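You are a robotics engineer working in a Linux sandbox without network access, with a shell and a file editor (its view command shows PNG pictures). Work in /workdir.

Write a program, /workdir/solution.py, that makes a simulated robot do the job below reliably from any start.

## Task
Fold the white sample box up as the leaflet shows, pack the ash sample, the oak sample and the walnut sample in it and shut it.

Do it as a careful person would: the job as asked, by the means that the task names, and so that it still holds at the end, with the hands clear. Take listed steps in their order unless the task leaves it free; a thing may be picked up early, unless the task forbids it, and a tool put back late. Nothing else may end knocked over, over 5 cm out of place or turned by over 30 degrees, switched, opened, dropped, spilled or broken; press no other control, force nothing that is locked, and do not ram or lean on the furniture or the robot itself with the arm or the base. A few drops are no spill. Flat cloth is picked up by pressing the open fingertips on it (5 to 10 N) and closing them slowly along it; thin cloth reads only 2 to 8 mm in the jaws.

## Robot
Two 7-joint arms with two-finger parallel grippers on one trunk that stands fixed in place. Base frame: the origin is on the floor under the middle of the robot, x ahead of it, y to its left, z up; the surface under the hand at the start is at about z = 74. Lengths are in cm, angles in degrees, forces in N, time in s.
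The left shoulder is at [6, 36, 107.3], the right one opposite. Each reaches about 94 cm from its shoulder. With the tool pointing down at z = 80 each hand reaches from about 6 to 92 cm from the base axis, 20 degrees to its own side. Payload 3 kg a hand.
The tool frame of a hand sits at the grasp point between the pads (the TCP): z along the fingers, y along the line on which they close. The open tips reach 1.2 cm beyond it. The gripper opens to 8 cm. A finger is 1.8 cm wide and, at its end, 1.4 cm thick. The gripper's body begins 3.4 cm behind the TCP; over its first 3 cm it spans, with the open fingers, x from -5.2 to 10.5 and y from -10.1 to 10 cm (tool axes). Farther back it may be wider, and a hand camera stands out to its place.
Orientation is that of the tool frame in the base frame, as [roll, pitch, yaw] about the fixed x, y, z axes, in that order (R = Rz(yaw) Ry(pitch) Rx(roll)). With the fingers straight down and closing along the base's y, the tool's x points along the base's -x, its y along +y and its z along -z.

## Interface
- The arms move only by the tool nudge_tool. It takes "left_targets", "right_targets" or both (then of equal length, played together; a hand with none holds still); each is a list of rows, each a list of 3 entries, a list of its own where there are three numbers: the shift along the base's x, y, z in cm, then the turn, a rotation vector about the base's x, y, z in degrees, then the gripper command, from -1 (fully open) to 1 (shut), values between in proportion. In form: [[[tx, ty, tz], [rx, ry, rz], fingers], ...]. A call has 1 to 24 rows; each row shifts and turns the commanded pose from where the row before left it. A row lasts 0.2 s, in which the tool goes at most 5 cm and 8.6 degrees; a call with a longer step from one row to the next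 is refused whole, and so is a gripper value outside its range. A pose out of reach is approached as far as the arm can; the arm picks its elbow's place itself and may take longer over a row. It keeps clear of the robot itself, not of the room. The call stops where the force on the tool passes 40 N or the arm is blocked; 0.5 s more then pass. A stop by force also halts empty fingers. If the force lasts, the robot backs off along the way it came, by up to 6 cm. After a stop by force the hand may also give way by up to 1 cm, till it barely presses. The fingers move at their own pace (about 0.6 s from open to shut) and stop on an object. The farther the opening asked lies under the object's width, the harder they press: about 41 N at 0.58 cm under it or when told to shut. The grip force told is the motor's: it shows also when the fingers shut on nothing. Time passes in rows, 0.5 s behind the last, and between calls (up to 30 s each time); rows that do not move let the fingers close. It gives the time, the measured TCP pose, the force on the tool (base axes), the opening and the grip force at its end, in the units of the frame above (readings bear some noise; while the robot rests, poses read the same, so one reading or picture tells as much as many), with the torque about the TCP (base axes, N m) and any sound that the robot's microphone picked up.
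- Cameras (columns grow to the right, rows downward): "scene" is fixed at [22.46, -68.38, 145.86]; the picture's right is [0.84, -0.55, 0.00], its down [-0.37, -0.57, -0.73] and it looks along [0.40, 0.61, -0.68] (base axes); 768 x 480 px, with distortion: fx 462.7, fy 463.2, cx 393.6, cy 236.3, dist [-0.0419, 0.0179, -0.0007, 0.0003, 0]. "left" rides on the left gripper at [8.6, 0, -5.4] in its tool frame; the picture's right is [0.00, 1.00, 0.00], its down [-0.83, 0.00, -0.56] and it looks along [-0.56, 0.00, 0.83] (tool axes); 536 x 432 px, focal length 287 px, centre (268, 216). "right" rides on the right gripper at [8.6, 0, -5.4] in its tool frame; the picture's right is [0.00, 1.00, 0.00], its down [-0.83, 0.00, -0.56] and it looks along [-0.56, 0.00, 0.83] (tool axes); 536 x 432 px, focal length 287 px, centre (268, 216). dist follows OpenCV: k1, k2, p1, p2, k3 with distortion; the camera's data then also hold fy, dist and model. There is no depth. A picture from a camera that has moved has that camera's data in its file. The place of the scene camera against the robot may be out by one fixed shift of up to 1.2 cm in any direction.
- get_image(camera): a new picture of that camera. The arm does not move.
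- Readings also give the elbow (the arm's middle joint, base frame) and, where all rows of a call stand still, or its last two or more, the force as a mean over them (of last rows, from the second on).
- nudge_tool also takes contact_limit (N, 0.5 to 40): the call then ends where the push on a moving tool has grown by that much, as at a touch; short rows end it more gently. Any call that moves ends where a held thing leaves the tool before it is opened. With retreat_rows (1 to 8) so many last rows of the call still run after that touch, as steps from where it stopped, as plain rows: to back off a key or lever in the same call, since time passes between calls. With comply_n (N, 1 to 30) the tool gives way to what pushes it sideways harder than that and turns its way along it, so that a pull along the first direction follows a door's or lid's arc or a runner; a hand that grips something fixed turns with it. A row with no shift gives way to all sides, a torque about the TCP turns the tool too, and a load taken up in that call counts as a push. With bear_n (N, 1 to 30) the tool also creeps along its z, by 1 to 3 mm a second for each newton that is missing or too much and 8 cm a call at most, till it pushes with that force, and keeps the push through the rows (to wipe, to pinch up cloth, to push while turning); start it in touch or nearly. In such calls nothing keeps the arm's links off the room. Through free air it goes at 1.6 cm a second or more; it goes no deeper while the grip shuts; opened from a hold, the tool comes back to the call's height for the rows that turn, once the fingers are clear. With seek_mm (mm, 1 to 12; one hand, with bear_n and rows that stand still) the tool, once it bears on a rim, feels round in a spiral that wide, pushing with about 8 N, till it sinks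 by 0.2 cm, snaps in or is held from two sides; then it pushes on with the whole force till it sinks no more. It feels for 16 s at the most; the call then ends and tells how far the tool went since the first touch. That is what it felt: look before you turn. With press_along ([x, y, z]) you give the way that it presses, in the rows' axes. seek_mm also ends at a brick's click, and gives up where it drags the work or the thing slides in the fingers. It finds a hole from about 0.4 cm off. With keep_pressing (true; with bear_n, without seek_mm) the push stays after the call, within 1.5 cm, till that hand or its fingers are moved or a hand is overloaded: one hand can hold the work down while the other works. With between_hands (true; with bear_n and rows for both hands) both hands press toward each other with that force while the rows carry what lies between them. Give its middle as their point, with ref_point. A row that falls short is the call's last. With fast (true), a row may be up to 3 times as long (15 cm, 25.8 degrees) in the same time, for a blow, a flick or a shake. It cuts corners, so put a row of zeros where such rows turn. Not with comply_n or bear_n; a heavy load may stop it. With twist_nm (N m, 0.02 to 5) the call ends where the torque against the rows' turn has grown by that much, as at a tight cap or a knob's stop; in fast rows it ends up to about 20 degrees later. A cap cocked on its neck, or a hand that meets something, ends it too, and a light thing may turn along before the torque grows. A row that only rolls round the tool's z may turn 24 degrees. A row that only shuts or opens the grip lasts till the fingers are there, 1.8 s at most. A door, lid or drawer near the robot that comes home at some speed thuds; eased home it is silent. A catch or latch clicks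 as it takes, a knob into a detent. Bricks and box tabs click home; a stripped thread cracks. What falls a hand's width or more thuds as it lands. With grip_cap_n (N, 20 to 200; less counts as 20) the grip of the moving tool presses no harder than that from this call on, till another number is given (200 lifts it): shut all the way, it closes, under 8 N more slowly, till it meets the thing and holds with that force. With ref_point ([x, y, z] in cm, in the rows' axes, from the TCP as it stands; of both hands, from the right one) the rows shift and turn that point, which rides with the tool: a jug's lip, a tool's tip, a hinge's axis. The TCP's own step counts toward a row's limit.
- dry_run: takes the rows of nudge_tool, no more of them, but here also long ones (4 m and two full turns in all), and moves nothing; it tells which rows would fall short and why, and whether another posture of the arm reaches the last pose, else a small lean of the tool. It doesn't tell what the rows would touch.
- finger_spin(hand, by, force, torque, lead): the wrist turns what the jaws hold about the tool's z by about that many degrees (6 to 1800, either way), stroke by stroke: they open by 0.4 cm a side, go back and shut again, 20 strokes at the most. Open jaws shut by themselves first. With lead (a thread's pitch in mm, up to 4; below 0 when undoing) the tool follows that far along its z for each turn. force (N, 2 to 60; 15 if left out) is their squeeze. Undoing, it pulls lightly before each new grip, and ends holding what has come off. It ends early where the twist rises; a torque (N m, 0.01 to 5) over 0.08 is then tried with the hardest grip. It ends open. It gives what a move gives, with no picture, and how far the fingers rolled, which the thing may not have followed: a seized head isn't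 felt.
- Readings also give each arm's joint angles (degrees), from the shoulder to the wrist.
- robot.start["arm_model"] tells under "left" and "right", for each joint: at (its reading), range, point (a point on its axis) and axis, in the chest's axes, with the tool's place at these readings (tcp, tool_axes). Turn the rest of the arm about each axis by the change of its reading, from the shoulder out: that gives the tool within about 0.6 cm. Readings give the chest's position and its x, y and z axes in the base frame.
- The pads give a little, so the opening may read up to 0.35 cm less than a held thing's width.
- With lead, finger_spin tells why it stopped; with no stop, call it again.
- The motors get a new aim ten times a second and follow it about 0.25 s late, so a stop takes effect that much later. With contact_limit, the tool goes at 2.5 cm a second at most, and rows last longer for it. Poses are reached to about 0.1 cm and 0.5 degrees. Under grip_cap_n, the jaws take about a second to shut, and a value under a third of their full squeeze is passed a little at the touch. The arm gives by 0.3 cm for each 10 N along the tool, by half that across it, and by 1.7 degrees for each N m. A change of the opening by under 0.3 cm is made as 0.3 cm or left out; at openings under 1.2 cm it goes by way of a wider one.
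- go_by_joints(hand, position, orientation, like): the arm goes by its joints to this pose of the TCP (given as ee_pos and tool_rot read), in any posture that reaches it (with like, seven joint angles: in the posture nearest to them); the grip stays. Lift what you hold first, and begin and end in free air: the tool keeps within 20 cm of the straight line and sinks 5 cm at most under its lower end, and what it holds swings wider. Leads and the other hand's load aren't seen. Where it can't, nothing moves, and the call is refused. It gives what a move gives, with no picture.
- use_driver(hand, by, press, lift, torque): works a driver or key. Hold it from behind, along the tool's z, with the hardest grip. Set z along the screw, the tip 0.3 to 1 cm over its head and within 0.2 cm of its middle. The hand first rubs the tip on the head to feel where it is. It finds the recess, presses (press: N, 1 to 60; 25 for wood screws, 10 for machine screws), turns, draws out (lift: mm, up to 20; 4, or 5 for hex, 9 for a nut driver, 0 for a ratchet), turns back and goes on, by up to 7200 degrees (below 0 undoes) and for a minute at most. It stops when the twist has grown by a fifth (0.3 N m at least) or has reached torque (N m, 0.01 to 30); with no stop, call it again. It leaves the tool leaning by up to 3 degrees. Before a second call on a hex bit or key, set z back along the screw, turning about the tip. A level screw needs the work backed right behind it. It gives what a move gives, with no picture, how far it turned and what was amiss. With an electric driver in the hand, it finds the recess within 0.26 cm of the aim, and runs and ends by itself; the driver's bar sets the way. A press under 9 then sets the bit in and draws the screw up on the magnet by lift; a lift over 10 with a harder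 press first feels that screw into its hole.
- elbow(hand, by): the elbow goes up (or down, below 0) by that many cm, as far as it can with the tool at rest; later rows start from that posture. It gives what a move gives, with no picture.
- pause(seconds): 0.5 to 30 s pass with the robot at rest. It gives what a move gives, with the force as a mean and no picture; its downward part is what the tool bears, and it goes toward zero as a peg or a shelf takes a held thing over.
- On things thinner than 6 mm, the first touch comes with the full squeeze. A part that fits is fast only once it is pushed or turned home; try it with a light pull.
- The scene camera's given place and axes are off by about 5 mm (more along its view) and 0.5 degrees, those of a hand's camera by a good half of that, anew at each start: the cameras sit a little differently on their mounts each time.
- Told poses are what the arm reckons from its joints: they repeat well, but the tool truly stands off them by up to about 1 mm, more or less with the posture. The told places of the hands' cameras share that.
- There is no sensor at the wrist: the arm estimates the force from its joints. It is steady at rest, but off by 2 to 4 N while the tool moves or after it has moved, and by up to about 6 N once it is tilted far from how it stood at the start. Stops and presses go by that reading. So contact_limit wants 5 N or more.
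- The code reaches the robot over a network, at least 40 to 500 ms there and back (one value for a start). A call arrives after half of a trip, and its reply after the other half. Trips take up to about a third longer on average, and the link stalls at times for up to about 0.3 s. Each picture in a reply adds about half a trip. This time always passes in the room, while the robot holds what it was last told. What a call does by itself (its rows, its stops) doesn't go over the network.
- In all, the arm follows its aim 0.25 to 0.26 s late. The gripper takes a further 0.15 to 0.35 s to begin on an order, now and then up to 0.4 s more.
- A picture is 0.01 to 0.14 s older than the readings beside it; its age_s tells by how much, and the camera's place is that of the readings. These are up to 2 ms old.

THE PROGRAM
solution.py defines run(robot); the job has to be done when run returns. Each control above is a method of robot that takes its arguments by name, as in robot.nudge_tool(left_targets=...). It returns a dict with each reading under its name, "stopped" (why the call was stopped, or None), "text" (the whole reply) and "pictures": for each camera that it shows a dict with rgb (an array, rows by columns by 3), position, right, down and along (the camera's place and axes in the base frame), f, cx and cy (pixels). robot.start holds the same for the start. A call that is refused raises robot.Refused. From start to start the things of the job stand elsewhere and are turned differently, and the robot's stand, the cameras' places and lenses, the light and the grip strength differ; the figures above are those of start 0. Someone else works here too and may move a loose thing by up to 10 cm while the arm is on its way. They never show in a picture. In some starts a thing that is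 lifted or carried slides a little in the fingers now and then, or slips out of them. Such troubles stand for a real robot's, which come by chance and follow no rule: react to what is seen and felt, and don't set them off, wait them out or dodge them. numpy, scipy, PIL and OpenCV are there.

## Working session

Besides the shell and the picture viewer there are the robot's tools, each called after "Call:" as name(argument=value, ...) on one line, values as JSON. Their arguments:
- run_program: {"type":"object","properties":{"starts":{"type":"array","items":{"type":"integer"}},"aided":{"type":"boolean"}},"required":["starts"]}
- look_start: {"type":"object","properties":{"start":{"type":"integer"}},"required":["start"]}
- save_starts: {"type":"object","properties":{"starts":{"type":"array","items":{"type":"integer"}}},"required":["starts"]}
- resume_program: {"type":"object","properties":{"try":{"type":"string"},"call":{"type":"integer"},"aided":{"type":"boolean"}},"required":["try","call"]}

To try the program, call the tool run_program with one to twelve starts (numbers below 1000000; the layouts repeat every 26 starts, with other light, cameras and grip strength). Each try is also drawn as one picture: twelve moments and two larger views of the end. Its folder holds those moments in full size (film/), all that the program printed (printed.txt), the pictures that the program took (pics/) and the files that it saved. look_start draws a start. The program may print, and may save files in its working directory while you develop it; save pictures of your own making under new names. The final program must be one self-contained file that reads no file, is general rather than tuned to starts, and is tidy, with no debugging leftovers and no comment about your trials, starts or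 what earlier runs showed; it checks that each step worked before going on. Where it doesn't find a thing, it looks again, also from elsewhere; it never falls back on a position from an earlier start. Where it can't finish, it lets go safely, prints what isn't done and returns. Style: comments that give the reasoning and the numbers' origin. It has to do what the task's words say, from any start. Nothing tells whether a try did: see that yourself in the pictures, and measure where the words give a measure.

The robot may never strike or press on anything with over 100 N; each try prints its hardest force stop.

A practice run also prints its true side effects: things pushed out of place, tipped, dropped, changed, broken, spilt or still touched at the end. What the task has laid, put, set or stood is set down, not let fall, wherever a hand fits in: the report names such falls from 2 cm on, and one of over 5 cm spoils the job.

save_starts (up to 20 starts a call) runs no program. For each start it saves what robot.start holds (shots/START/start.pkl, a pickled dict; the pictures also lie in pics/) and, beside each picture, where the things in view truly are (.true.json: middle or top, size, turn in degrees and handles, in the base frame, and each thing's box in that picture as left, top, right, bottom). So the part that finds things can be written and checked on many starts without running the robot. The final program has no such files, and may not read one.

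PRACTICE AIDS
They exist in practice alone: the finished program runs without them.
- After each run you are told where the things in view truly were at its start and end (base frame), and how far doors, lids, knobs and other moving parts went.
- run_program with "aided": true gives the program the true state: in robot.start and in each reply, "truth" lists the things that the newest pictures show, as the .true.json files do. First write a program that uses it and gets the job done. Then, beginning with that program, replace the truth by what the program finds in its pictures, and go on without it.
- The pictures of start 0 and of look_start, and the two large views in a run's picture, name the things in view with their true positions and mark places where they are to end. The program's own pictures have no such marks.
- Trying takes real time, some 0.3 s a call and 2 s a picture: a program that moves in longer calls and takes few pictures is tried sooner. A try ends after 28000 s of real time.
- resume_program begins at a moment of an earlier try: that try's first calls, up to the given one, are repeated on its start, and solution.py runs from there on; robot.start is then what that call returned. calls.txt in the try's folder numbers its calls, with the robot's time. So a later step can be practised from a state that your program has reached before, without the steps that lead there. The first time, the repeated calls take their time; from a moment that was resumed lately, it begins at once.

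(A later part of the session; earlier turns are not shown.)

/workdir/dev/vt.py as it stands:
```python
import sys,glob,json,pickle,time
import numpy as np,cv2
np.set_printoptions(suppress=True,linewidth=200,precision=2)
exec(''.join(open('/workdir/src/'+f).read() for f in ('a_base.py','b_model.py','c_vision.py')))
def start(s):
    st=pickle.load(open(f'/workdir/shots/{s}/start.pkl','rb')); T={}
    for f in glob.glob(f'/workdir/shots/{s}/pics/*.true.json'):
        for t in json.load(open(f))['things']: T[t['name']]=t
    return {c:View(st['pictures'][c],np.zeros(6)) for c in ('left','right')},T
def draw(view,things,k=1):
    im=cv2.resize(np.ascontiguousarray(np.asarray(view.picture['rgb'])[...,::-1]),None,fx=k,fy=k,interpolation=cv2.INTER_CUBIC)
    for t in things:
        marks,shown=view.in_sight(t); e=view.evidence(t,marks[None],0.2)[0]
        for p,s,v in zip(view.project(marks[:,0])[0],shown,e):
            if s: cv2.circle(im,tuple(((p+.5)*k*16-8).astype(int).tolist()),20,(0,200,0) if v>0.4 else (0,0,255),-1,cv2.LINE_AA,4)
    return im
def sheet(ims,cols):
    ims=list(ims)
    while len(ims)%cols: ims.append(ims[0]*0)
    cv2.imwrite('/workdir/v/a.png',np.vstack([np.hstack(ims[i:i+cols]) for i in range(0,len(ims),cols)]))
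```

```bash
cd /workdir; sed -n 1,370p src/e_job.py
```

```text
# ---------------------------------------------------------------------------------------------------------
# The job
# ---------------------------------------------------------------------------------------------------------

class Rim:
    """The free edge of a panel, and the poses in which a finger meets it.

    A flat panel offers nothing to get under. But the pad, pushed hard against the cut edge, takes it along
    by friction as it rises, and a crease that has been bent once keeps a little of the bend.
    """

    def __init__(self, job, hand, crease, out, length, yaw, lean=(0, 0), opening=OPEN):
        self.job, self.hand, self.crease, self.out, self.length = job, hand, vec(*crease, 0), out, length
        self.yaw, self.lean, self.opening = yaw, vec(*lean), opening
        facing = out @ Pose(out, yaw).axes
        if abs(facing[1]) > 0.5:
            # The outer finger's pad does the work. A slight outward tilt keeps the inner finger off the card.
            self.part, self.tilt = vec(0, facing[1] * opening / 2, TIP), 2.5
        else:
            self.part, self.tilt = vec(-facing[0] * FINGER_HALF_WIDTH, 0, TIP), 0.0
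        # Only the lower corner of a leaning pad reaches down beside the flat card, so that corner has to lead.
        self.skew = -5 * np.sign(np.cross(Z, vec(*lean, 0)) @ out)

    def pose(self, offset, tilt):
        lean = turning(Z, self.skew)[:2, :2] @ (self.lean + tilt * self.out[:2])
        return self.job.at(self.crease + offset, self.yaw + self.skew, lean, self.part)

    def beside(self):
        return self.pose(self.out * (self.length + 0.6), self.tilt)

    def meeting(self, angle, off=0.0, tilt=0.0, overlap=0.9):
        """The finger's face meets the edge, `overlap` cm from its tip. Once the panel is steeper, the tip meets that."""
        steep = max(angle, 90 - tilt)
        edge = Z * CARD / 2 + arc(self.out, self.length, angle) + arc(self.out, CARD / 2, angle - 90)
        return self.pose(edge - arc(self.out, overlap, steep) + arc(self.out, off, steep - 90), tilt)

    def touch_down(self, over):
        """Sets the finger on the table beside the edge."""
        if not self.hand.go(self.beside() + 0.9 * Z, self.opening, over):
            raise Blocked
        self.hand.feel_down(self.beside(), 0.5)
        self.hand.move(self.hand.pose + -0.05 * Z)  # the card is only 0.3 cm thick, so every tenth counts

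    def prise(self, push, angles, radius=None):
        """Pushes on the edge and rises along its arc. Tells whether the edge still pushed back at the end."""
        hand, out, radius = self.hand, self.job.box.axes @ self.out, radius or self.length
        idle = hand.read('wrist_force') @ out
        hand.press(push, -out, settle=8)
        for start, end in zip((0, *angles), angles):
            # The push is kept up by creeping, which has to keep pace: under 1 cm a second while the edge is low.
            pace = (0.14 if end <= 30 else 0.25) * (radius / 4.5) ** 0.6
            steps = np.linspace(start, end, math.ceil(radius * math.radians(end - start) / pace) + 1)[1:]
            crease = hand.pose + -arc(out, radius, start)
            hand.press(push, -out, *[crease + arc(out, radius, angle) for angle in steps])
            held = hand.read('wrist_force') @ out - idle > 0.4 * push
            if not held and push > 12:  # gentler pushes are lost in the force reading's error
                break
        return held

    def back_off(self):
        self.hand.move(self.beside().at_height(self.hand.pose.p[2]), step=1.5)

    def break_crease(self):
        """A crease resists most at about 15 degrees. A hard pass beyond that leaves the edge off the table."""
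        for over in (11, 0):
            self.touch_down(over)
            held = self.prise(15, (15, 29))
            self.back_off()
            if held:
                return
        raise Blocked

    def lift(self):
        """Raises the flat panel to about 50 degrees and stays on it."""
        if self.job.box.point(self.crease + self.length * self.out)[0] < self.job.edge - 0.8:
            self.tilt = 10  # the pad can lean in under an edge that overhangs the table
            if not self.hand.go(self.beside() + -0.7 * Z, self.opening):
                raise Blocked
        else:
            self.break_crease()
            self.touch_down(0)
        self.prise(10, (25, 48))

    def meet(self, angle):
        """Sets the finger behind a panel that already stands up."""
        self.tilt = 0.0
        if not self.hand.go(self.meeting(angle, 1.0), self.opening):
            raise Blocked

    def fold(self, start, goal, seconds, tilt=0.0):
        """Pushes the panel over, holds it there, and follows it back.

        A crease springs back to half of the fold, or to 0.6 of it after being held for 12 s.
        """
        way = [self.meeting(start + share * (goal - start), 0, self.tilt + share * (tilt - self.tilt))
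               for share in np.linspace(0, 1, 12)]
        if self.hand.move(*way, step=0.7, contact_limit=20) and seconds:
            self.hand.wait(seconds)
        self.hand.move(*[self.meeting(angle, 0.7, tilt) for angle in np.linspace(goal, 0.5 * goal, 6)], step=1.5)


class Job:
    # The lowest corners of the hand's body and of its camera, in the tool's frame
    HAND = np.array([(x, y, -3.4) for x in (-3.2, 3.2) for y in span(10, 2.5)]
                    + [(-5.2, 0, -4.3), (10.5, -2, -3.6), (10.5, 2, -3.6)])

    def __init__(self, robot):
        self.left, self.right = Hand(robot, 'left'), Hand(robot, 'right')
        self.box = self.edge = self.obstacles = self.work_x = self.work_y = None
        self.samples = []

    def at(self, point, yaw, lean=(0, 0), part=(0, 0, TIP)):
        """The pose that puts a part of the hand, by default the fingertips, at a point of the box's frame."""
        return Pose(self.box.point(point), yaw + self.box['turn'], self.box.axes[:2, :2] @ lean).by(part)

    def achieve(self, what, done, act, check, tries=4):
        """Acts and checks until it's done."""
        for _ in range(tries):
            if done():
                return
            try:
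                act()
            except Blocked:
                pass  # something wasn't where it had been seen, which the check will show
            check()
        if not done():
            raise Stuck(what)

    # ----- Looking ---------------------------------------------------------------------------------------

    def survey(self):
        """Finds the blank, the table's edge and what stands behind the blank."""
        for shift in (0, -3, 4):
            near, far = [], []
            for hand, x in ((self.right, 45.5), (self.left, 41.5)):
                for views, place in ((far, (68, 21, 104)), (near, (x, 21, 108))):
                    hand.go(Pose(vec(1, hand.side, 1) * place + vec(shift, 0, abs(shift))), OPEN)
                    views.append(hand.view())
            self.box = find_blank(near + far)
            self.edge = find_table_edge(near, self.box)
            if self.edge and max(agreement([view], self.box) for view in near + far) > 0.5:
                break
        else:
            raise Stuck('finding the blank and the edge of the table')
        self.obstacles = spatial.KDTree(np.r_[find_obstacles(far, self.box, self.edge), [[200, 0]]])
        # The near side and wing are best lifted where they overhang the table, by 3 and 2 cm. If that
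        # would cramp the arms, they lie on it instead, with room for a finger beside them.
        self.work_x = self.edge + (10.8 if self.edge > 41 else 17.5)
        self.work_y = np.interp(self.work_x, (58, 65), (-4, 0))  # the left hand has to reach across to the lid

    def has_room(self, pose, opening, samples):
        """Whether the hand fits in there. The leaflet leans back by over 0.4 cm for each cm of height."""
        fingers = [(x, sign * (opening / 2 + y), TIP) for x in (-0.9, 0.9) for y in (0, 1.7) for sign in (-1, 1)]
        points = pose.p + np.r_[fingers, self.HAND] @ pose.axes.T
        heights = points[:, 2] - TABLE
        return (heights[len(fingers):].min() > 1.0
                and self.obstacles.query((points - 0.4 * np.outer(heights, X))[:, :2])[0].min() > 1.0
                and all(np.all(sample.gap(points[heights < 2.5]) > 0.4) for sample in samples))

    def fit(self, views, panels=()):
        """Brings the model up to date: its place and the angles of the given panels. Tells whether it fits."""
        families = {name: [name] for name in panels}
        for name, (parent, _) in PANELS.items():
            for family in families.values():
                if parent in family:
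                    family.append(name)
        still = [name for name in Box.EDGES if not any(name in family for family in families.values())]
        for moved in (False, True):
            box = self.box.copy()
            if moved:
                search(views, box, {'x': span(15, 1.5), 'y': span(15, 1.5), 'turn': span(40, 4)}, 1.5, still, every=3)
            close_in(views, box, 1.2 if moved else 0.6, still)
            for name in panels:
                search(views, box, {name: np.arange(0, 125, 1.0) - box[name]}, 0.12, families[name])
            refine(views, box, Thing.NAMES + list(panels))
            if agreement(views, box) > 0.3:
                self.box = box
                return True
        return False

    def look(self, hand, y, *panels, height=19):
        """Looks at the box from two places 14 cm apart, with the camera 8.6 cm farther out than `y`."""
        for back, up in ((0, 0), (5, 6), (10, 12)):
            poses = [self.at((x, y + back * hand.side, height + up), hand.outward) for x in (7, -7)]
            first, second = sorted(poses, key=lambda pose: norm(pose.p - hand.pose.p))
            hand.go(first, OPEN)
            views = [hand.view()]
            hand.move(second)
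            if self.fit(views + [hand.view()], panels):
                return
        raise Stuck('finding the box again')

    def overlook(self):
        """Finds the flat blank again, from high enough to see all of it."""
        for y in (0, -12):
            self.right.go(Pose(self.box.point((0, -7, 32)) + vec(-9, y, 0)), over=32)
            if self.fit([self.right.view()]):
                return
        raise Stuck('finding the blank again')

    def calibrate(self):
        """Finds how the cameras really sit, from views of the flat blank with the hands turned two ways."""
        for _ in range(3):
            views = []
            for hand, across, along in ((self.right, -12, -25), (self.left, 0, 12)):
                for pose in (self.at((-9, across, 30), 0), self.at((0, along, 22), hand.outward)):
                    hand.go(pose, OPEN)
                    views.append(hand.view())
                hand.withdraw()
            calibrate(views, self.box, [self.left.mount, self.right.mount])
            if min(agreement([view], self.box) for view in views) > 0.55:
                return
            self.left.mount[:] = self.right.mount[:] = 0
            self.place_blank()  # the views disagree: the blank has been moved meanwhile
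        raise Stuck('measuring the blank')

    def find_samples(self, packed=()):
        """Looks from more and more places until it has seen all the samples that aren't in the box."""
        found = []
        for x, y in ((self.edge + 7.5, 22), (70, 16), (self.edge + 4, 12), (62, 30), (78, 20), (58, 8)):
            self.left.go(Pose((x, y, TABLE + 29)), OPEN)
            seen = samples_in(self.left.view(), (self.edge + 29, 12), (30, 36))
            found = distinct(found + [sample for sample in seen if all(p.gap(sample.centre) > 1 for p in packed)])
            if len(found) + len(packed) >= 3:
                self.samples = found[:3 - len(packed)]
                return
        raise Stuck('finding the samples')

    # ----- Making room -----------------------------------------------------------------------------------

    @staticmethod
    def grasp(sample):
        """Across the sample's middle, where it hangs level, with the fingertips 0.5 cm over what it lies on."""
        return Pose(sample.centre + (0.5 + TIP) * Z, wrap(sample['turn'] + 60, 180) - 60)

    def can_grasp(self, sample, others):
        grasp = self.grasp(sample)
        return self.left.reaches(grasp) and self.has_room(grasp, 5.6, others)

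    def others(self, sample):
        return [other for other in self.samples if other is not sample]

    def is_parked(self, sample):
        """Clear of the blank's working place and of the finger that lifts its front wall."""
        return sample.rim[:, 1].min() > self.work_y + 23

    def parking_place(self, sample):
        """The free place nearest to the table's edge, just beside where the blank will lie."""
        others = self.others(sample)
        for x in np.arange(self.edge + 6, 82):
            for y, turn in ((29.5, 90), (27, 0)):
                place = Sample(x + (0 if turn else 3.5), self.work_y + y, turn)
                if self.can_grasp(place, others) and all(other.gap(place.rim).min() > 4 for other in others):
                    return place
        return None

    def pick(self, sample, floor=0.0):
        """Takes a sample, after a last look from just above it. Tells whether it's in the hand."""
        hand = self.left
        hand.go(self.grasp(sample) + 12 * Z, 5.6)
        seen = [new for new in samples_in(hand.view(), sample.centre, (1.6, 1.6))
                if abs(wrap(new['turn'] - sample['turn'], 180)) < 10 and norm(new.centre - sample.centre) < 2.5]
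        if not seen:
            return False
        grasp = self.grasp(seen[0]) + floor * Z
        grasp.yaw = hand.pose.yaw + wrap(grasp.yaw - hand.pose.yaw, 180)
        hand.move(grasp + 6 * Z)
        if hand.move(grasp, step=0.8, contact_limit=10):
            hand.move(opening=0, grip_cap_n=200)
            if self.holds_sample():
                return True
            hand.move(opening=5.6)
        hand.rise(11)
        return False

    def holds_sample(self):
        return abs(self.left.width - 3.9) < 0.4

    def carry(self, *way):
        """Tells whether the sample is still in the hand at the end of the way."""
        return all(self.left.move(pose, step=1.5) and self.holds_sample() for pose in way)

    def set_down(self, pose):
        """Lowers the sample till it touches, and lets go only if it lies flat there."""
        hand = self.left
        free = hand.move(pose + 1.0 * Z, step=1.0, contact_limit=10)
        if free and hand.move(pose + -0.15 * Z, step=0.3, contact_limit=6) or hand.pose.p[2] < pose.p[2] + 0.6:
            hand.move(opening=4.5)
            return True
        return False

    def bring(self, sample, goal, over, floor=0.0):
        """Brings a sample to the goal, no higher than it must. If that is in the way, it goes back where it was."""
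        hand = self.left
        if self.pick(sample, floor):
            start = hand.pose
            if not (self.carry(start + over * Z, goal + over * Z) and self.set_down(goal)) and self.holds_sample():
                self.carry(hand.pose.at_height(start.p[2] + over), start + over * Z)
                self.set_down(start) or hand.move(opening=4.5)
            hand.rise(11)

    def way_out(self, sample):
        """The shortest slide that brings a sample to where it can be taken, even if it lags by a third."""
        others = self.others(sample)
        for length, angle in itertools.product(range(4, 19, 2), (165, 180, 150, 195, 135, 210, 120, 90, 240, 270)):
            way = length * vec(cosd(angle), sind(angle), 0)
            early, late, end = (Sample(*sample.state + share * way) for share in (1 / 3, 2 / 3, 1))
            on_table = end['x'] > self.edge + 6 and end['y'] < max(31, sample['y'])
            if (on_table and self.can_grasp(late, others) and self.can_grasp(end, others)
                    and all(other.gap(early.rim).min() > 0.3 for other in others)):
                return way
        return -6 * X  # it will shove another one along

    def drag(self, sample):
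        """Slides a sample that can't be taken where it lies, with the fingertips pressed on its top."""
        hand, way = self.left, self.way_out(sample)
        spots = sample.point([(x, 0, Sample.SIZE[2]) for x in (0, 2, -2, 4, -4)])
        poses = [pose for spot in spots for pose in hand.reaching_for(spot)
                 if self.has_room(pose, NARROW, self.others(sample))]
        if not poses:
            raise Stuck('reaching a sample')
        if hand.go(poses[0] + 1.2 * Z, NARROW) and hand.feel_down(poses[0], 0.9):
            hand.press(7, -Z, hand.pose + way, settle=3, step=0.8)
        hand.rise(11)

    def clear_table(self):
        """Sets the samples down beside the place where the box will be folded."""
        def in_the_way():
            loose = [sample for sample in self.samples if not self.is_parked(sample)]
            return sorted(loose, key=lambda sample: norm(sample.centre - self.left.shoulder))

        def move_one():
            loose = in_the_way()
            free = [sample for sample in loose + self.samples if self.can_grasp(sample, self.others(sample))]
            if not set(loose) & set(free):
                return self.drag(loose[0])
            for sample in free:
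                place = self.parking_place(sample)
                if place and (sample in loose or place['x'] < sample['x'] - 3):  # closing up the row makes room
                    return self.bring(sample, self.grasp(place), over=2.8)

        self.right.withdraw()
        self.find_samples()
        self.achieve('making room', lambda: not in_the_way(), move_one, self.find_samples, tries=12)
        self.left.withdraw()

    def misplacement(self, box):
        """How far the blank's two ends are from their working place in x, and its floor in y."""
        ends = box.point([(0, 12, 0), (0, -28, 0)])
        return vec(*(ends[:, 0] - self.work_x), box['y'] - self.work_y)

    def pushes(self, barred):
        """The ways in which a finger could push the blank: the spot, the hand, its poses and the blank's last place.

        A thin sheet that is pushed off its middle slides and turns; the lever is set against the sheet's
        mean square radius, 210 cm2 about a point 7 cm behind the floor's middle.
        """
        spots = [((x * sign, y), X * sign) for sign in (1, -1)
                 for x, y in ((8.8, 17.5), (14.1, 6), (14.1, -2), (14.0, -7), (13.9, -10), (12.9, -21), (12.9, -25.5))]
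        spots += [((x, -34.1), -Y) for x in (-4, 0, 4)] + [((-12, 14.5), Y), ((0, 19.1), Y), ((12, 14.5), Y)]
        for name, out in (spot for spot in spots if spot[0] not in barred):
            spot, box = vec(*name, 0), self.box.copy()
            hand = self.left if box.point(spot)[1] > 0 else self.right
            reach = (box.point(spot) - hand.shoulder) * (1, 1, 0)
            reach /= norm(reach)

            def finger(off):
                """The middle of the two fingertips, whose narrow side is turned toward the shoulder."""
```

```bash
cd /workdir; sed -n 370,730p src/e_job.py
```

```text
                """The middle of the two fingertips, whose narrow side is turned toward the shoulder."""
                facing = box.axes @ out
                half = FINGER_HALF_WIDTH * abs(facing @ reach) + (NARROW / 2 + FINGER_THICKNESS) * norm(np.cross(facing, reach))
                return box.point(spot + out * (half + off))

            start = finger(1.3)
            first = next((pose for pose in hand.reaching_for(start) if self.has_room(pose, NARROW, self.samples)), None)
            # A leaning finger's far edge is off the table, so it can only draw the blank toward the robot.
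            if first is None or first.lean.any() and box.axes @ out @ reach < 0.5:
                continue
            way, lever = [first, first + (finger(0) - start)], np.cross(spot + 7 * Y, -out)[2]
            slide = 0.5 / (1 + lever ** 2 / 210)
            for _ in range(30):
                middle = box.point(-7 * Y - slide * out)
                box['turn'] += math.degrees(slide * lever / 210)
                box.state[:2] = (middle + box.axes @ Y * 7)[:2]
                way.append(first + (finger(0) - start))
                if not hand.reaches(way[-1]):
                    break
                yield name, hand, way.copy(), box.copy()

    def push_blank(self, barred):
        """Makes the push that brings the blank nearest to its working place. A spot that fails is barred."""
        choice = min(self.pushes(barred), key=lambda push: norm(self.misplacement(push[3])), default=None)
        if choice is None:
            raise Stuck('getting at the blank')
        spot, hand, way, box = choice
        barred.append(spot)
        if hand is self.left:
            self.right.withdraw()
        if hand.go(way[0] + 1.0 * Z, NARROW):
            hand.feel_down(way[0], 0.4)
            z = max(hand.read('ee_pos')[2], way[0].p[2]) + 0.07  # just clear of the table, also if it began beside it
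            hand.move(hand.pose.at_height(z))
            if hand.move(*[pose.at_height(z) for pose in way[1:]], step=0.6, contact_limit=12):
                self.box = box
                barred.clear()
            hand.move(hand.pose + (way[0].p - way[1].p) / 2 + 0.3 * Z)
        if hand is self.left:
            hand.withdraw()

    def place_blank(self):
        def placed():
            return np.all(np.abs(self.misplacement(self.box)) < (0.9, 0.9, 1.5))

        barred = []
        self.overlook()
        self.achieve('moving the blank within reach', placed, lambda: self.push_blank(barred), self.overlook, tries=16)

    # ----- Folding ---------------------------------------------------------------------------------------

    def hold(self, hand, x, y, lean, newtons):
        """Presses the card onto the table with open fingers, whose two tips keep it from turning.

        Tells whether the hand was doing so already, so that the box is sure to be where it was last seen.
        """
        pose = self.at((x, y, CARD), hand.outward, (0, lean * hand.side))
        hand.wait(0.5)
        if f'{hand.name}_still pressing with' in hand.reply and norm(hand.pose.p - pose.p) < 1.2:
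            return True
        if hand.go(pose + 1.3 * Z, OPEN):
            hand.feel_down(pose, 1.0)
            hand.press(newtons, -Z, settle=8, keep_pressing=True)
        return False

    def hold_side(self, hand, x, y, lean):
        """Grips one of the sides. Like `hold`, tells whether it was doing so already."""
        pose = self.at((x, y, 2.6), hand.outward, (0, lean * hand.side))
        if hand.pinches and norm(hand.pose.p - pose.p) < 1.2:
            return True
        if hand.go(pose, 4):
            hand.move(opening=0, grip_cap_n=200)
        return False

    def fold(self, name, enough, hold, act, look):
        """Has one hand hold the box and the other work on a panel, till that is seen to stand up enough."""
        self.achieve(f'folding the {name}', lambda: self.box[name] > enough, lambda: hold() and act(), look, tries=7)

    def fold_sides(self):
        """Leaflet step 2. The floor is held close by while the sides are lifted. That leaves no room to fold them
        right over; for that the inner wall is held instead."""
        def lift():
            rim = Rim(self, self.right, (9.15 * sign, -4.5), sign * X, 4.95, 90, (0, -20 if sign > 0 else -15))
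            rim.lift()
            rim.fold(55, 70, 0, rim.tilt)

        def fold_over():
            rim = Rim(self, self.right, (9.15 * sign, 3), sign * X, 4.95, 90, (0, -15))
            rim.meet(self.box[name])
            rim.fold(self.box[name], 143, 12)

        for act, enough, held in ((lift, 22, (0, 4.5, 18, 30)), (fold_over, 76, (0, 16.6, 10, 20))):
            for name, sign in (('far side', 1), ('near side', -1)):
                self.fold(name, enough, lambda: self.hold(self.left, *held), act, lambda: self.look(self.right, -12, name))

    def push_ear(self, hand, sign):
        """Sweeps an ear round to 150 degrees with the shut fingers.

        They push low down and lean away from it at first: a push on its top would tip the side over instead.
        """
        end = hand.side

        def pose(angle, off=0.0):
            along, behind = vec(-sign * sind(angle), end * cosd(angle), 0), vec(sign * cosd(angle), end * sind(angle), 0)
            early = np.clip((105 - angle) / 30, 0, 1)
            half = FINGER_HALF_WIDTH * abs(cosd(angle)) + FINGER_THICKNESS * abs(sind(angle))
            tip = vec(9.25 * sign, 8.32 * end, 1.6 - 0.6 * early) + 4.2 * along + behind * (CARD / 2 + half + off)
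            return self.at(tip, 0, behind[:2] * early * (8 + 9 * abs(sind(angle))))

        if not hand.go(pose(0, 2.8), 0):
            raise Blocked
        if hand.move(*map(pose, np.linspace(0, 150, 11)), step=1.3, contact_limit=15):
            hand.wait(4)
            hand.move(*[pose(angle, 0.5) for angle in np.linspace(150, 105, 4)], step=1.5)

    def fold_ears(self):
        """Leaflet step 3. Each hand folds the ears at its own end while the other holds the far end down."""
        for end, hand, holder, y in (('back', self.right, self.left, 16.6), ('front', self.left, self.right, -19)):
            for side, sign in (('far', 1), ('near', -1)):
                name = f'{side} {end} ear'
                self.fold(name, 72, lambda: self.hold(holder, 0, y, 10, 20), lambda: self.push_ear(hand, sign),
                          lambda: self.look(hand, 12 * hand.side, f'{side} side', name))

    def raise_front(self):
        """Leaflet step 4. Front wall, wall top and inner wall are raised as one strip.

        A push of over 8 N on its edge would buckle the strip, and less doesn't take it along by friction. So the
        right hand tips the box up by its side, and the left one sets a sloping finger under the edge. That rises
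        a little faster than the edge, which slides down on it and so is lifted rather than pushed.
        """
        hand, level, (length, angle) = self.left, self.right.pose, self.box.front_strip()
        rim, start = Rim(self, hand, (-6.5, 8.66), Y, length, 0), max(angle, 13)
        rim.tilt = 20
        way = [rim.meeting(start + 20 * share, 0, rim.tilt, 1.6 - 0.7 * share) for share in np.linspace(0, 1, 6)]
        self.right.move(level + length * (sind(start) - sind(angle)) / 0.855 * Z, step=0.7)  # the far side stays down
        ready = hand.go(way[0] + 1.2 * Y, OPEN) and hand.move(way[0], step=0.4, contact_limit=12)
        self.right.move(level + -0.2 * Z, step=0.7)
        if not ready:
            raise Blocked
        hand.move(*way, step=0.5, contact_limit=15)
        rim.fold(start + 20, 84, 6, rim.tilt)

    def roll_over(self):
        """Leaflet step 5. One finger's back pushes the strip upright and bends it over the ears. That brings the
        other finger down outside the front wall, so that closing them presses the two walls together."""
        hand, opening = self.left, 6.1

        def pose(y, z):
            return self.at((0, y, z), 0, part=(0, -opening / 2 - FINGER_THICKNESS, TIP))

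        def behind(angle, off=0.0):
            return pose(8.66 + 10.2 * cosd(angle) + off, 10.2 * sind(angle) - 1.2)

        start = min(self.box['front wall'], 60)
        # The finger slides out toward the strip's end as it goes, and its friction keeps the front wall upright.
        if not (hand.go(behind(start, 2.0), opening, over=13)
                and hand.move(*map(behind, np.linspace(start, 88, 7)), step=1.0, contact_limit=15)
                and hand.move(pose(7.0, 8.4), pose(5.2, 7.0), pose(3.5, 5.4), pose(3.5, 2.3), step=0.7, contact_limit=33)):
            raise Blocked
        for width in (4.5, 3.3, 2.3):
            hand.move(self.at((0, 8.2, 2.3), 0), opening=width)
        self.right.rise(13)  # the box has to be free to settle between the fingers
        upright = self.at((0, 8.3, 1.4), 0)
        hand.move(upright, step=0.3)
        hand.move(opening=0, grip_cap_n=200)
        for lean in (5, 10):
            if hand.width > 1.1:  # more than the three layers of card: the tabs are caught on the floor
                hand.move(Pose(upright.p, upright.yaw, (0, lean)), upright)
        # Under a push of 30 N a grip of 20 N slides down the front wall and takes the inner wall along, till the
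        # palm is on their top. Rocking it helps the two tabs to click into their slots.
        hand.move(grip_cap_n=20)
        for rock in (4, 6, 8):
            for lean in (0, rock, -rock, 0):
                hand.press(30, -Z, Pose(hand.pose.p, upright.yaw, (0, lean)), settle=2 if lean else 8)
            if hand.clicks >= 2:
                break
        hand.move(opening=4)
        self.box.expect({'front wall': 89.5, 'wall top': 85, 'inner wall': 94, 'far side': 89.5, 'near side': 89.5,
                         'far front ear': 90, 'near front ear': 90})

    def fold_front(self):
        def hold():
            return self.hold_side(self.right, -9.15, -5, 20)

        def look():
            self.look(self.left, 12, 'front wall', 'wall top', 'inner wall')

        self.fold('front wall', 25, hold, self.raise_front, look)
        self.fold('front wall', 85, hold, self.roll_over, look)

    def fold_lid_rims(self):
        """Leaflet step 6. The wings have to stand square to go in past the sides. The flap is left at about 60
        degrees: then it presses on the front wall from inside, which is what keeps the lid shut."""
        def act():
            angle = self.box[name]
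            if sign:
                rim = Rim(self, self.right, (8.68 * sign, -25), sign * X, 4.2, 90, (0, -12))
            else:
                rim = Rim(self, self.right, (0, -29.85), -Y, 4.25, 90, opening=NARROW)
            if angle < 22:
                rim.lift()
            else:
                rim.meet(angle)
            more = 2 * (enough + 3 - angle) if angle > enough - 12 else 0  # it has been folded once, not far enough
            rim.fold(55 if angle < 22 else angle, goal + more, 12, 8 if sign else 5)

        self.look(self.right, -27)
        for name, sign, x, goal, enough in (('far wing', 1, -1.3, 154, 87), ('near wing', -1, 1.3, 154, 87),
                                            ('flap', 0, 1.3, 101, 50)):
            self.fold(name, enough, lambda: self.hold(self.left, x, -16, 10, 30), act,
                      lambda: self.look(self.right, -27, name))

    @staticmethod
    def on_lid(raised, along, off=0.0):
        """A point `along` the lid and `off` its inner side, when back wall and lid are raised by so much in all.

        The back wall goes first, until it meets the ears at 90 degrees.
        """
        return (vec(0, -8.66, CARD / 2) + arc(-Y, 4.89, min(raised, 90)) + arc(-Y, along, raised)
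                + arc(-Y, off, raised + 90))

    def raise_back(self):
        """Leaflet step 7. The lid is swung up by one wing while the other hand holds the opposite side."""
        sign = 1 if self.box['x'] < 61 else -1  # the far wing leaves more room between the arms, if it's in reach

        def wing(angle):
            return self.at(self.on_lid(angle, 12.3, 3.0) + 8.55 * sign * X, 90, (0, np.interp(angle, (0, 88), (-5, 42))), (0, 0, 0.4))

        def act():
            hand, start = self.right, self.box['back wall']
            if not hand.go(wing(start), 3.2):
                raise Blocked
            hand.move(opening=0, grip_cap_n=20)
            if hand.pinches and hand.move(*map(wing, np.linspace(start, 88, 12)), step=1.0, contact_limit=15):
                hand.wait(10)
                hand.move(*map(wing, np.linspace(88, 55, 5)), step=1.5)
            hand.move(opening=3.2)
            hand.move(hand.pose + -7 * hand.pose.axes[:, 2])

        self.fold('back wall', 22, lambda: self.hold_side(self.left, -9.15 * sign, 4, 18), act,
                  lambda: self.look(self.right, -22, 'back wall', 'lid', height=27))
        self.right.withdraw()

    # ----- Packing and shutting --------------------------------------------------------------------------

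    def look_inside(self):
        self.look(self.left, 6, height=15)
        seen = samples_in(self.left.view(), self.box.centre, (8, 6))
        return [sample for sample in seen if np.all(np.abs(self.box.local(sample.centre)) < 8)]

    def pack(self):
        """Lays the samples side by side, from front to back. There is no room for fingers beside the walls, so the
        first two go in near the middle and are then pushed apart."""
        hand, inside = self.left, []

        def place(x):
            return self.at((x, -0.6, CARD + 0.5), -90)

        def side_of(sample):
            """1 or -1 for a sample that lies straight in one half of the box, otherwise 0."""
            x, y, _ = self.box.local(sample.centre)
            straight = abs(wrap(sample['turn'] - self.box['turn'] - 90, 180)) < 12 and -2.5 < y < 1
            return int(np.sign(x)) if straight and abs(x) > 3 else 0

        def spread():
            if hand.go(place(0), 0, over=9):
                hand.move(opening=4.8)  # the fingers' backs leave a gap of 8 cm
                hand.move(opening=4)
            hand.rise(9)

        def act():
            free = [side for side in (1, -1) if side not in map(side_of, inside)]
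            astray = [sample for sample in inside if not side_of(sample)]
            if free and astray:
                return self.bring(astray[0], place(3.7 * free[0]), over=2.5, floor=CARD)
            if not free and min(abs(self.box.local(sample.centre)[0]) for sample in inside) < 5.6:
                return spread()
            self.find_samples(inside)
            sample = min(self.samples, key=lambda sample: sample.darkness)  # ash, then oak, then walnut
            if not self.can_grasp(sample, self.others(sample)):
                return self.drag(sample)
            self.bring(sample, place(3.7 * free[0] if free else 0), over=6)

        def check():
            inside[:] = self.look_inside()

        self.achieve('packing the samples', lambda: len(inside) == 3, act, check, tries=12)

    def close_lid(self):
        """Leaflet step 8. The right hand swings the lid over, and the left one tucks the flap in."""
        left, right = self.left, self.right

        def closer(gape):
            """The front finger is on the lid; toward the end the rear one comes to lie behind the back wall."""
            tilt = np.interp(gape, (0, 24, 60), (11, 34, 30))
            along = np.interp(gape, (0, 24, 30, 70, 130), (9.1, 9.0, 9.0, 14.0, 15.0))
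            return self.at(self.on_lid(180 - gape, along, -CARD / 2), 0, (0, -tilt), (0, OPEN / 2 + FINGER_THICKNESS, TIP))

        def facing(point):
            return self.at(point, -90, (0, 25), (-FINGER_HALF_WIDTH, 0, TIP))

        def tucker(gape, flap, along=3.4, off=0.0):
            """On the flap's outside. The rear finger of the other hand has nudged the box 0.5 cm forward by then."""
            return facing(self.on_lid(180 - gape, 16.3) + 0.5 * Y + arc(-Y, along, 180 - gape + flap)
                          + arc(-Y, CARD / 2 + off, 90 - gape + flap))

        gape, flap = min(180 - self.box['back wall'] - 0.77 * self.box['lid'], 146), self.box['flap']
        if not left.go(facing((0, 10.5, 4.3)), 6):
            raise Blocked
        left.move(facing((0, 8.9, 4.3)), step=0.3)  # keeps the light box from sliding away while the lid comes over
        if not (right.go(closer(max(gape, 52)) + -3 * Y, OPEN, over=24)
                and right.move(*map(closer, np.linspace(max(gape, 52), 52, 14)), step=1.0, contact_limit=20)):
            raise Blocked
        left.move(facing((0, 14.5, 4.3)))
        right.move(*map(closer, np.linspace(52, 24, 8)), step=0.7, contact_limit=20)
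        left.move(tucker(24, flap, off=1.5) + 3 * Y, tucker(24, flap, off=1.0))
        # At 105 degrees the flap's edge passes 0.6 cm inside the wall's top. The finger slides up it as it sinks.
        left.move(*[tucker(24, angle) for angle in np.linspace(flap, 105, 8)], step=0.4, contact_limit=15)
        for gape, along in ((20, 3.4), (17, 3.2), (14, 2.6), (12, 2.1)):
            right.move(closer(gape), step=0.4)
            left.move(tucker(gape, 105, along), step=0.4)
        left.move(left.pose + vec(0, 4, 1), step=1.0)
        if right.move(*map(closer, np.linspace(12, 0, 5)), step=0.3, contact_limit=25):
            right.wait(15)  # the creases of back wall and lid lose some of their spring meanwhile
        right.move(right.pose + vec(0, -1, 2), step=0.3)

    def shut(self):
        def check():
            self.right.withdraw()
            self.right.wait(8)
            self.box.expect({'back wall': 90, 'lid': 90, 'flap': 90})
            self.look(self.left, 14, 'lid', height=16)
            if self.box['lid'] < 85:
                self.box['flap'] = 60
                self.look(self.right, -14, 'back wall', 'lid', height=30)

        self.achieve('shutting the lid', lambda: self.box['lid'] > 85, self.close_lid, check, tries=3)


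def run(robot):
    job = Job(robot)
    steps = [job.survey, job.clear_table, job.place_blank, job.calibrate, job.fold_sides, job.fold_ears, job.fold_front,
             job.fold_lid_rims, job.raise_back, job.pack, job.shut]
    try:
        while steps:
            steps[0]()
            steps.pop(0)
        print('The box is folded, packed and shut.')
    except (Stuck, robot.Refused) as trouble:
        print(f'Gave up at: {trouble}. Not done:', ', '.join(step.__name__.replace('_', ' ') for step in steps))
    for hand in (job.left, job.right):
        hand.rise(13)
    for hand in (job.left, job.right):
        hand.withdraw()
```

```bash
cd /workdir; cat src/mk.py; ls dev; cat dev/wrap.py; cat dev/fits.py; cat dev/x3.py
```

```text
"""mk.py final | mk.py dev [last=STAGE] [from=RUN:STAGE]"""
import sys, glob, pickle, base64, py_compile
src=''.join(open(f).read() for f in sorted(glob.glob('/workdir/src/[a-e]_*.py')))
if sys.argv[1]=='dev':
    o=dict(a.split('=') for a in sys.argv[2:]); first=state=None; base=0
    if 'from' in o:
        run,first=o['from'].split(':'); d=sorted(glob.glob('/workdir/runs/'+run+'*'))[0]
        st=pickle.load(open(d+'/state.pkl','rb'))['states'][o.get('state',first)]; base=st['call']; state=base64.b64encode(pickle.dumps(st)).decode()
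        print('resume',d.split('/')[-1],'call',base)
    src+='\n\n_FIRST,_LAST,_STATE,_BASE,_HALT,_CHEAT=%r,%r,%r,%r,True,%r\n'%(first,o.get('last'),state,base,'cheat' in o)+open('/workdir/dev/wrap.py').read()
    if 'extra' in o: src+=open(o['extra']).read()
open('/workdir/solution.py','w').write(src); py_compile.compile('/workdir/solution.py',doraise=True)
aid.py
base0.py
base1.py
both.py
cal.py
calls.py
dims.py
ed.py
fitik.py
fits.py
geo.py
kin.py
logw.py
mk.sh
mock.py
mock2.py
mont.py
motion.py
rect.py
showlog.py
steps.py
sw2.py
swiv.py
t1.py
top.py
top2.py
top3.py
tr.sh
vt.py
wrap.py
x1.py
x2.py
x3.py


# ======================= development wrapper (not part of the final program) =======================
import base64, pickle, sys, time, traceback
np.set_printoptions(suppress=True, linewidth=200, precision=1)
_SHORT = {'far side': 'FS', 'near side': 'NS', 'far back ear': 'FBE', 'near back ear': 'NBE', 'far front ear': 'FFE',
          'near front ear': 'NFE', 'front wall': 'FW', 'wall top': 'WT', 'inner wall': 'IW', 'back wall': 'BW',
          'lid': 'LID', 'far wing': 'FWG', 'near wing': 'NWG', 'flap': 'FL'}
_PIV = {'far side': (9.15, 0), 'near side': (-9.15, 0), 'front wall': (0, 8.66), 'back wall': (0, -8.66)}


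class _Logged:
    def __init__(s, r):
        s._r = r; s.start = r.start; s.Refused = r.Refused; s.L = []; s.T = {}; s.fresh = {}; s.t = r.start.get('t', 0)
        s.out = open('trace.txt', 'w'); s.base = _BASE; s.fits = []; s.states = {}

    def note(s, *a):
        print('[%d %.0fs]' % (s.base + len(s.L), s.t), *a, file=s.out, flush=True)

    def where(s):
        return '>'.join(f.name + (':%d' % f.lineno if i == 0 else '') for i, f in reversed(list(enumerate(reversed(
            [f for f in traceback.extract_stack() if f.filename.endswith('solution.py') and not f.name.startswith(('_', '<'))
             and f.name not in ('move', 'run', 'where', 'achieve', 'press')])))))

    def __getattr__(s, n):
        f = getattr(s._r, n)

        def _g(**k):
            try:
                r = f(**k)
            except s.Refused as e:
                s.note('REFUSED', n, s.where(), str(e)[:150]); raise
            s.t = r.get('t', s.t)
            s.L.append(dict(call=n, tag=s.where(), kw=k, r={a: b for a, b in r.items() if a != 'pictures'}))
            if n == 'get_image':
                if s.L[-1]['kw']['camera'] != 'scene' and not (len(s.L) > 2 and s.L[-3]['call'] == 'get_image' and 'look' in s.L[-1]['tag']): s.fresh = {}
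                s.fresh |= {t['name'].replace('white sample box', '').strip().replace('left', 'far').replace('right', 'near')
                           .replace('lid wing', 'wing').replace('lid flap', 'flap') or 'box': t for t in r.get('truth') or []}
                s.T.update(s.fresh)
            else:
                ex = ' | '.join(l for l in r['text'].split('\n') if l.strip() and not l.startswith(('t:', 'left_', 'right_', 'chest', 'stops so far'))
                                and 'joints allow' not in l and 'as was asked' not in l)
                touch = r['stopped'] and k.get('contact_limit', 40) <= 8 and 'push' in str(r['stopped']) + 'push'
                if ex and not touch: s.note('  !', s.where(), ex[:150])
            return r
        return _g

    def true_box(s):
        g = s.fresh
        if 'box' not in g: return None
        c = vec(*g['box']['centre'][:2]); th = wrap(g['box']['yaw'] - 180)
        k = [n for n in _PIV if n in g]
        if len(k) >= 3:
            P = np.array([_PIV[n] for n in k]); Q = np.array([g[n]['pivot'][:2] for n in k])
            H = (P - P.mean(0)).T @ (Q - Q.mean(0)); th = math.degrees(math.atan2(H[0, 1] - H[1, 0], H[0, 0] + H[1, 1]))
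        return vec(*c, th)


def _fit(self, views, panels=(), *a, **k):
    r = _R; before = self.box.state.copy(); t0 = time.process_time()
    if _CHEAT: r.get_image(camera='scene')
    ok = _real_fit(self, views, panels, *a, **k); b = self.box; tb = r.true_box()
    r.fits.append(dict(call=r.base + len(r.L), before=before, after=b.state.copy(), mount=views[0].mount.copy(), panels=panels, ok=ok, args=(a, k),
                       truth=dict(r.fresh), true_box=tb, tag=r.where(), pics=[{a: v for a, v in view.picture.items() if a != 'rgb'} for view in views]))
    r.note('fit', 'ok' if ok else 'FAIL', 'ag %.2f' % agreement(views, b), b.state[:3], *(['err', np.array2string(b.state[:3] - tb, precision=2)] if tb is not None else []),
           *['%s=%.0f%s(%.2f)' % (_SHORT[p], b[p], '/%.0f' % r.fresh[p]['now'] if p in r.fresh else '', agreement(views, b, [p])) for p in panels],
           *['~%s=%.0f/%.0f' % (_SHORT[p], b[p], r.fresh[p]['now']) for p in PANELS if p not in panels and p in r.fresh and abs(b[p] - r.fresh[p]['now']) > 4],
           'TILT %s' % r.fresh['box']['tilt'] if r.fresh.get('box', {}).get('tilt') else '', 'cpu %.1f' % (time.process_time() - t0))
    if _CHEAT:
        if not ok or norm(b.state[:2] - tb[:2]) > 0.6 or abs(b.state[2] - tb[2]) > 1.5: b.state[:3] = tb
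        b.expect({p: r.fresh[p]['now'] for p in PANELS if p in r.fresh})
        return True
    return ok


def _samples_in(view, *a, **k):
    t0 = time.process_time(); found = _real_samples_in(view, *a, **k); o = []
    for s in found:
        ts = [t for n, t in _R.fresh.items() if n.endswith(' sample')]
        t = min(ts, key=lambda t: norm(s.state[:2] - t['centre'][:2]), default=None)
        o.append('%s fit %.2f' % (s.state, s.fit) + (' %s err %s' % (t['name'][0], vec(*(s.state[:2] - t['centre'][:2]), wrap(s['turn'] - t['yaw'], 180))) if t else ''))
    _R.note('samples', '; '.join(o), 'cpu %.1f' % (time.process_time() - t0))
    return found


def _stage(name):
    real = getattr(Job, name)

    def _s(self):
        r = _R
        if _FIRST and not r.states and name != _FIRST: return
        if _FIRST and not r.states:
            st = pickle.loads(base64.b64decode(_STATE))
            self.box = Box(*st['box']); self.edge = st['edge']; self.work_x, self.work_y = st['work']; self.obstacles = spatial.KDTree(st['obstacles'])
            self.samples = [Sample(*x) for x in st['samples']]
            for h in (self.left, self.right):
                h.mount[:], p, h.opening = st[h.name]; h.pose = Pose(*p)
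        if r.states.get('stop'): return
        r.states[name] = _snap(self)
        r.note('##', name)
        try:
            real(self)
        finally:
            r.states['end'] = _snap(self)
        if name == 'survey':
            o = self.obstacles.data[:-1]; tb = r.true_box()
            r.note('box', self.box.state[:3], tb, 'edge %.1f' % self.edge, 'obstacles', len(o), *([o.min(0), o.max(0)] if len(o) else []))
        if name == 'calibrate':
            r.note('box', self.box.state[:3], r.true_box(), 'mounts', *[np.array2string(h.mount, precision=2) for h in (self.left, self.right)])
        if name == _LAST:
            r.states['stop'] = True
            if _HALT: raise _Halt
    _s.__name__ = name
    setattr(Job, name, _s)


class _Halt(Exception):
    pass


def _snap(job):
    if job.box is None: return dict(call=_R.base + len(_R.L))
    return dict(call=_R.base + len(_R.L), box=job.box.state.tolist(), edge=job.edge, work=(job.work_x, job.work_y),
                obstacles=job.obstacles.data[::3].round(1).tolist() if job.obstacles else None, samples=[s.state.tolist() for s in job.samples],
                **{h.name: (h.mount.tolist(), (h.pose.p.tolist(), h.pose.yaw, h.pose.lean.tolist()), h.opening) for h in (job.left, job.right)})


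_real_fit, Job.fit = Job.fit, _fit
_real_samples_in, samples_in = samples_in, _samples_in
for _n in ('survey', 'clear_table', 'place_blank', 'calibrate', 'fold_sides', 'fold_ears', 'fold_front', 'fold_lid_rims', 'raise_back', 'pack', 'shut'):
    _stage(_n)
_run = run


def run(robot):
    global _R
    _R = _Logged(robot)
    try:
        _run(_R)
    except _Halt:
        pass
    finally:
        _R.note('## end')
        pickle.dump(_R.L, open('log.pkl', 'wb')); pickle.dump(dict(fits=_R.fits, states=_R.states, base=_R.base), open('state.pkl', 'wb'))
"""exec-able: fits(run) -> recorded fits with their pictures"""
exec(open('/workdir/dev/vt.py').read())
def pic(d,call):
    f=glob.glob(f'{d}/pics/{call:03d}_*.png')[0]; j=json.load(open(f[:-4]+'.json')); j={k:np.array(v) if isinstance(v,list) else v for k,v in j.items()}
    j['rgb']=cv2.imread(f)[...,::-1]; j['hand']=f.split('_')[-1][:-4]; return j
def fits(*runs):
    o=[]
    for d in sorted(d for run in runs for d in glob.glob('/workdir/runs/'+run+'*')):
        S=pickle.load(open(d+'/state.pkl','rb'))
        files=sorted((f for f in glob.glob(d+'/pics/*.json') if 'true' not in f),key=lambda f:int(f.split('/')[-1].split('_')[0])); pos=np.array([json.load(open(f))['position'] for f in files])
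        last={}
        for f in S['fits']:
            f['views']=[]
            for q in f.get('pics') or [f['pic']]:
                c=np.flatnonzero(norm(pos-q['position'])<0.02); n=[int(files[i].split('/')[-1].split('_')[0]) for i in c]; n=min(n,key=lambda k:abs(k-f['call']))
                p=pic(d,n); p.update(q); f['views'].append(View(p,f['mount'].copy()))
            f['run']=d.split('/')[-1]
            last.update({k:t['now'] for k,t in f['truth'].items() if k in PANELS})
            if f['true_box'] is not None: f['true']=Box(*f['true_box']); f['true'].state[3:]=f['after'][3:]; f['true'].expect(last)
            o.append(f)
    return o

_rm=Hand.move
def _mv(self,*a,**k):
    ok=_rm(self,*a,**k); w=_R.where()
    if re.search(_WATCH,w) and '>go' not in w and '>rise' not in w:
        r=_R; r.fresh={}; r.get_image(camera='scene'); T=r.fresh
        r.note('   .',w.split('>')[-1],self.name[0],self.read('ee_pos'),self.read('wrist_force').round(0),r.true_box(),' '.join('%s=%.0f'%(_SHORT[p],T[p]['now']) for p in _SHOW if p in T),'tilt',T.get('box',{}).get('tilt'))
    return ok
Hand.move=_mv
import re
```

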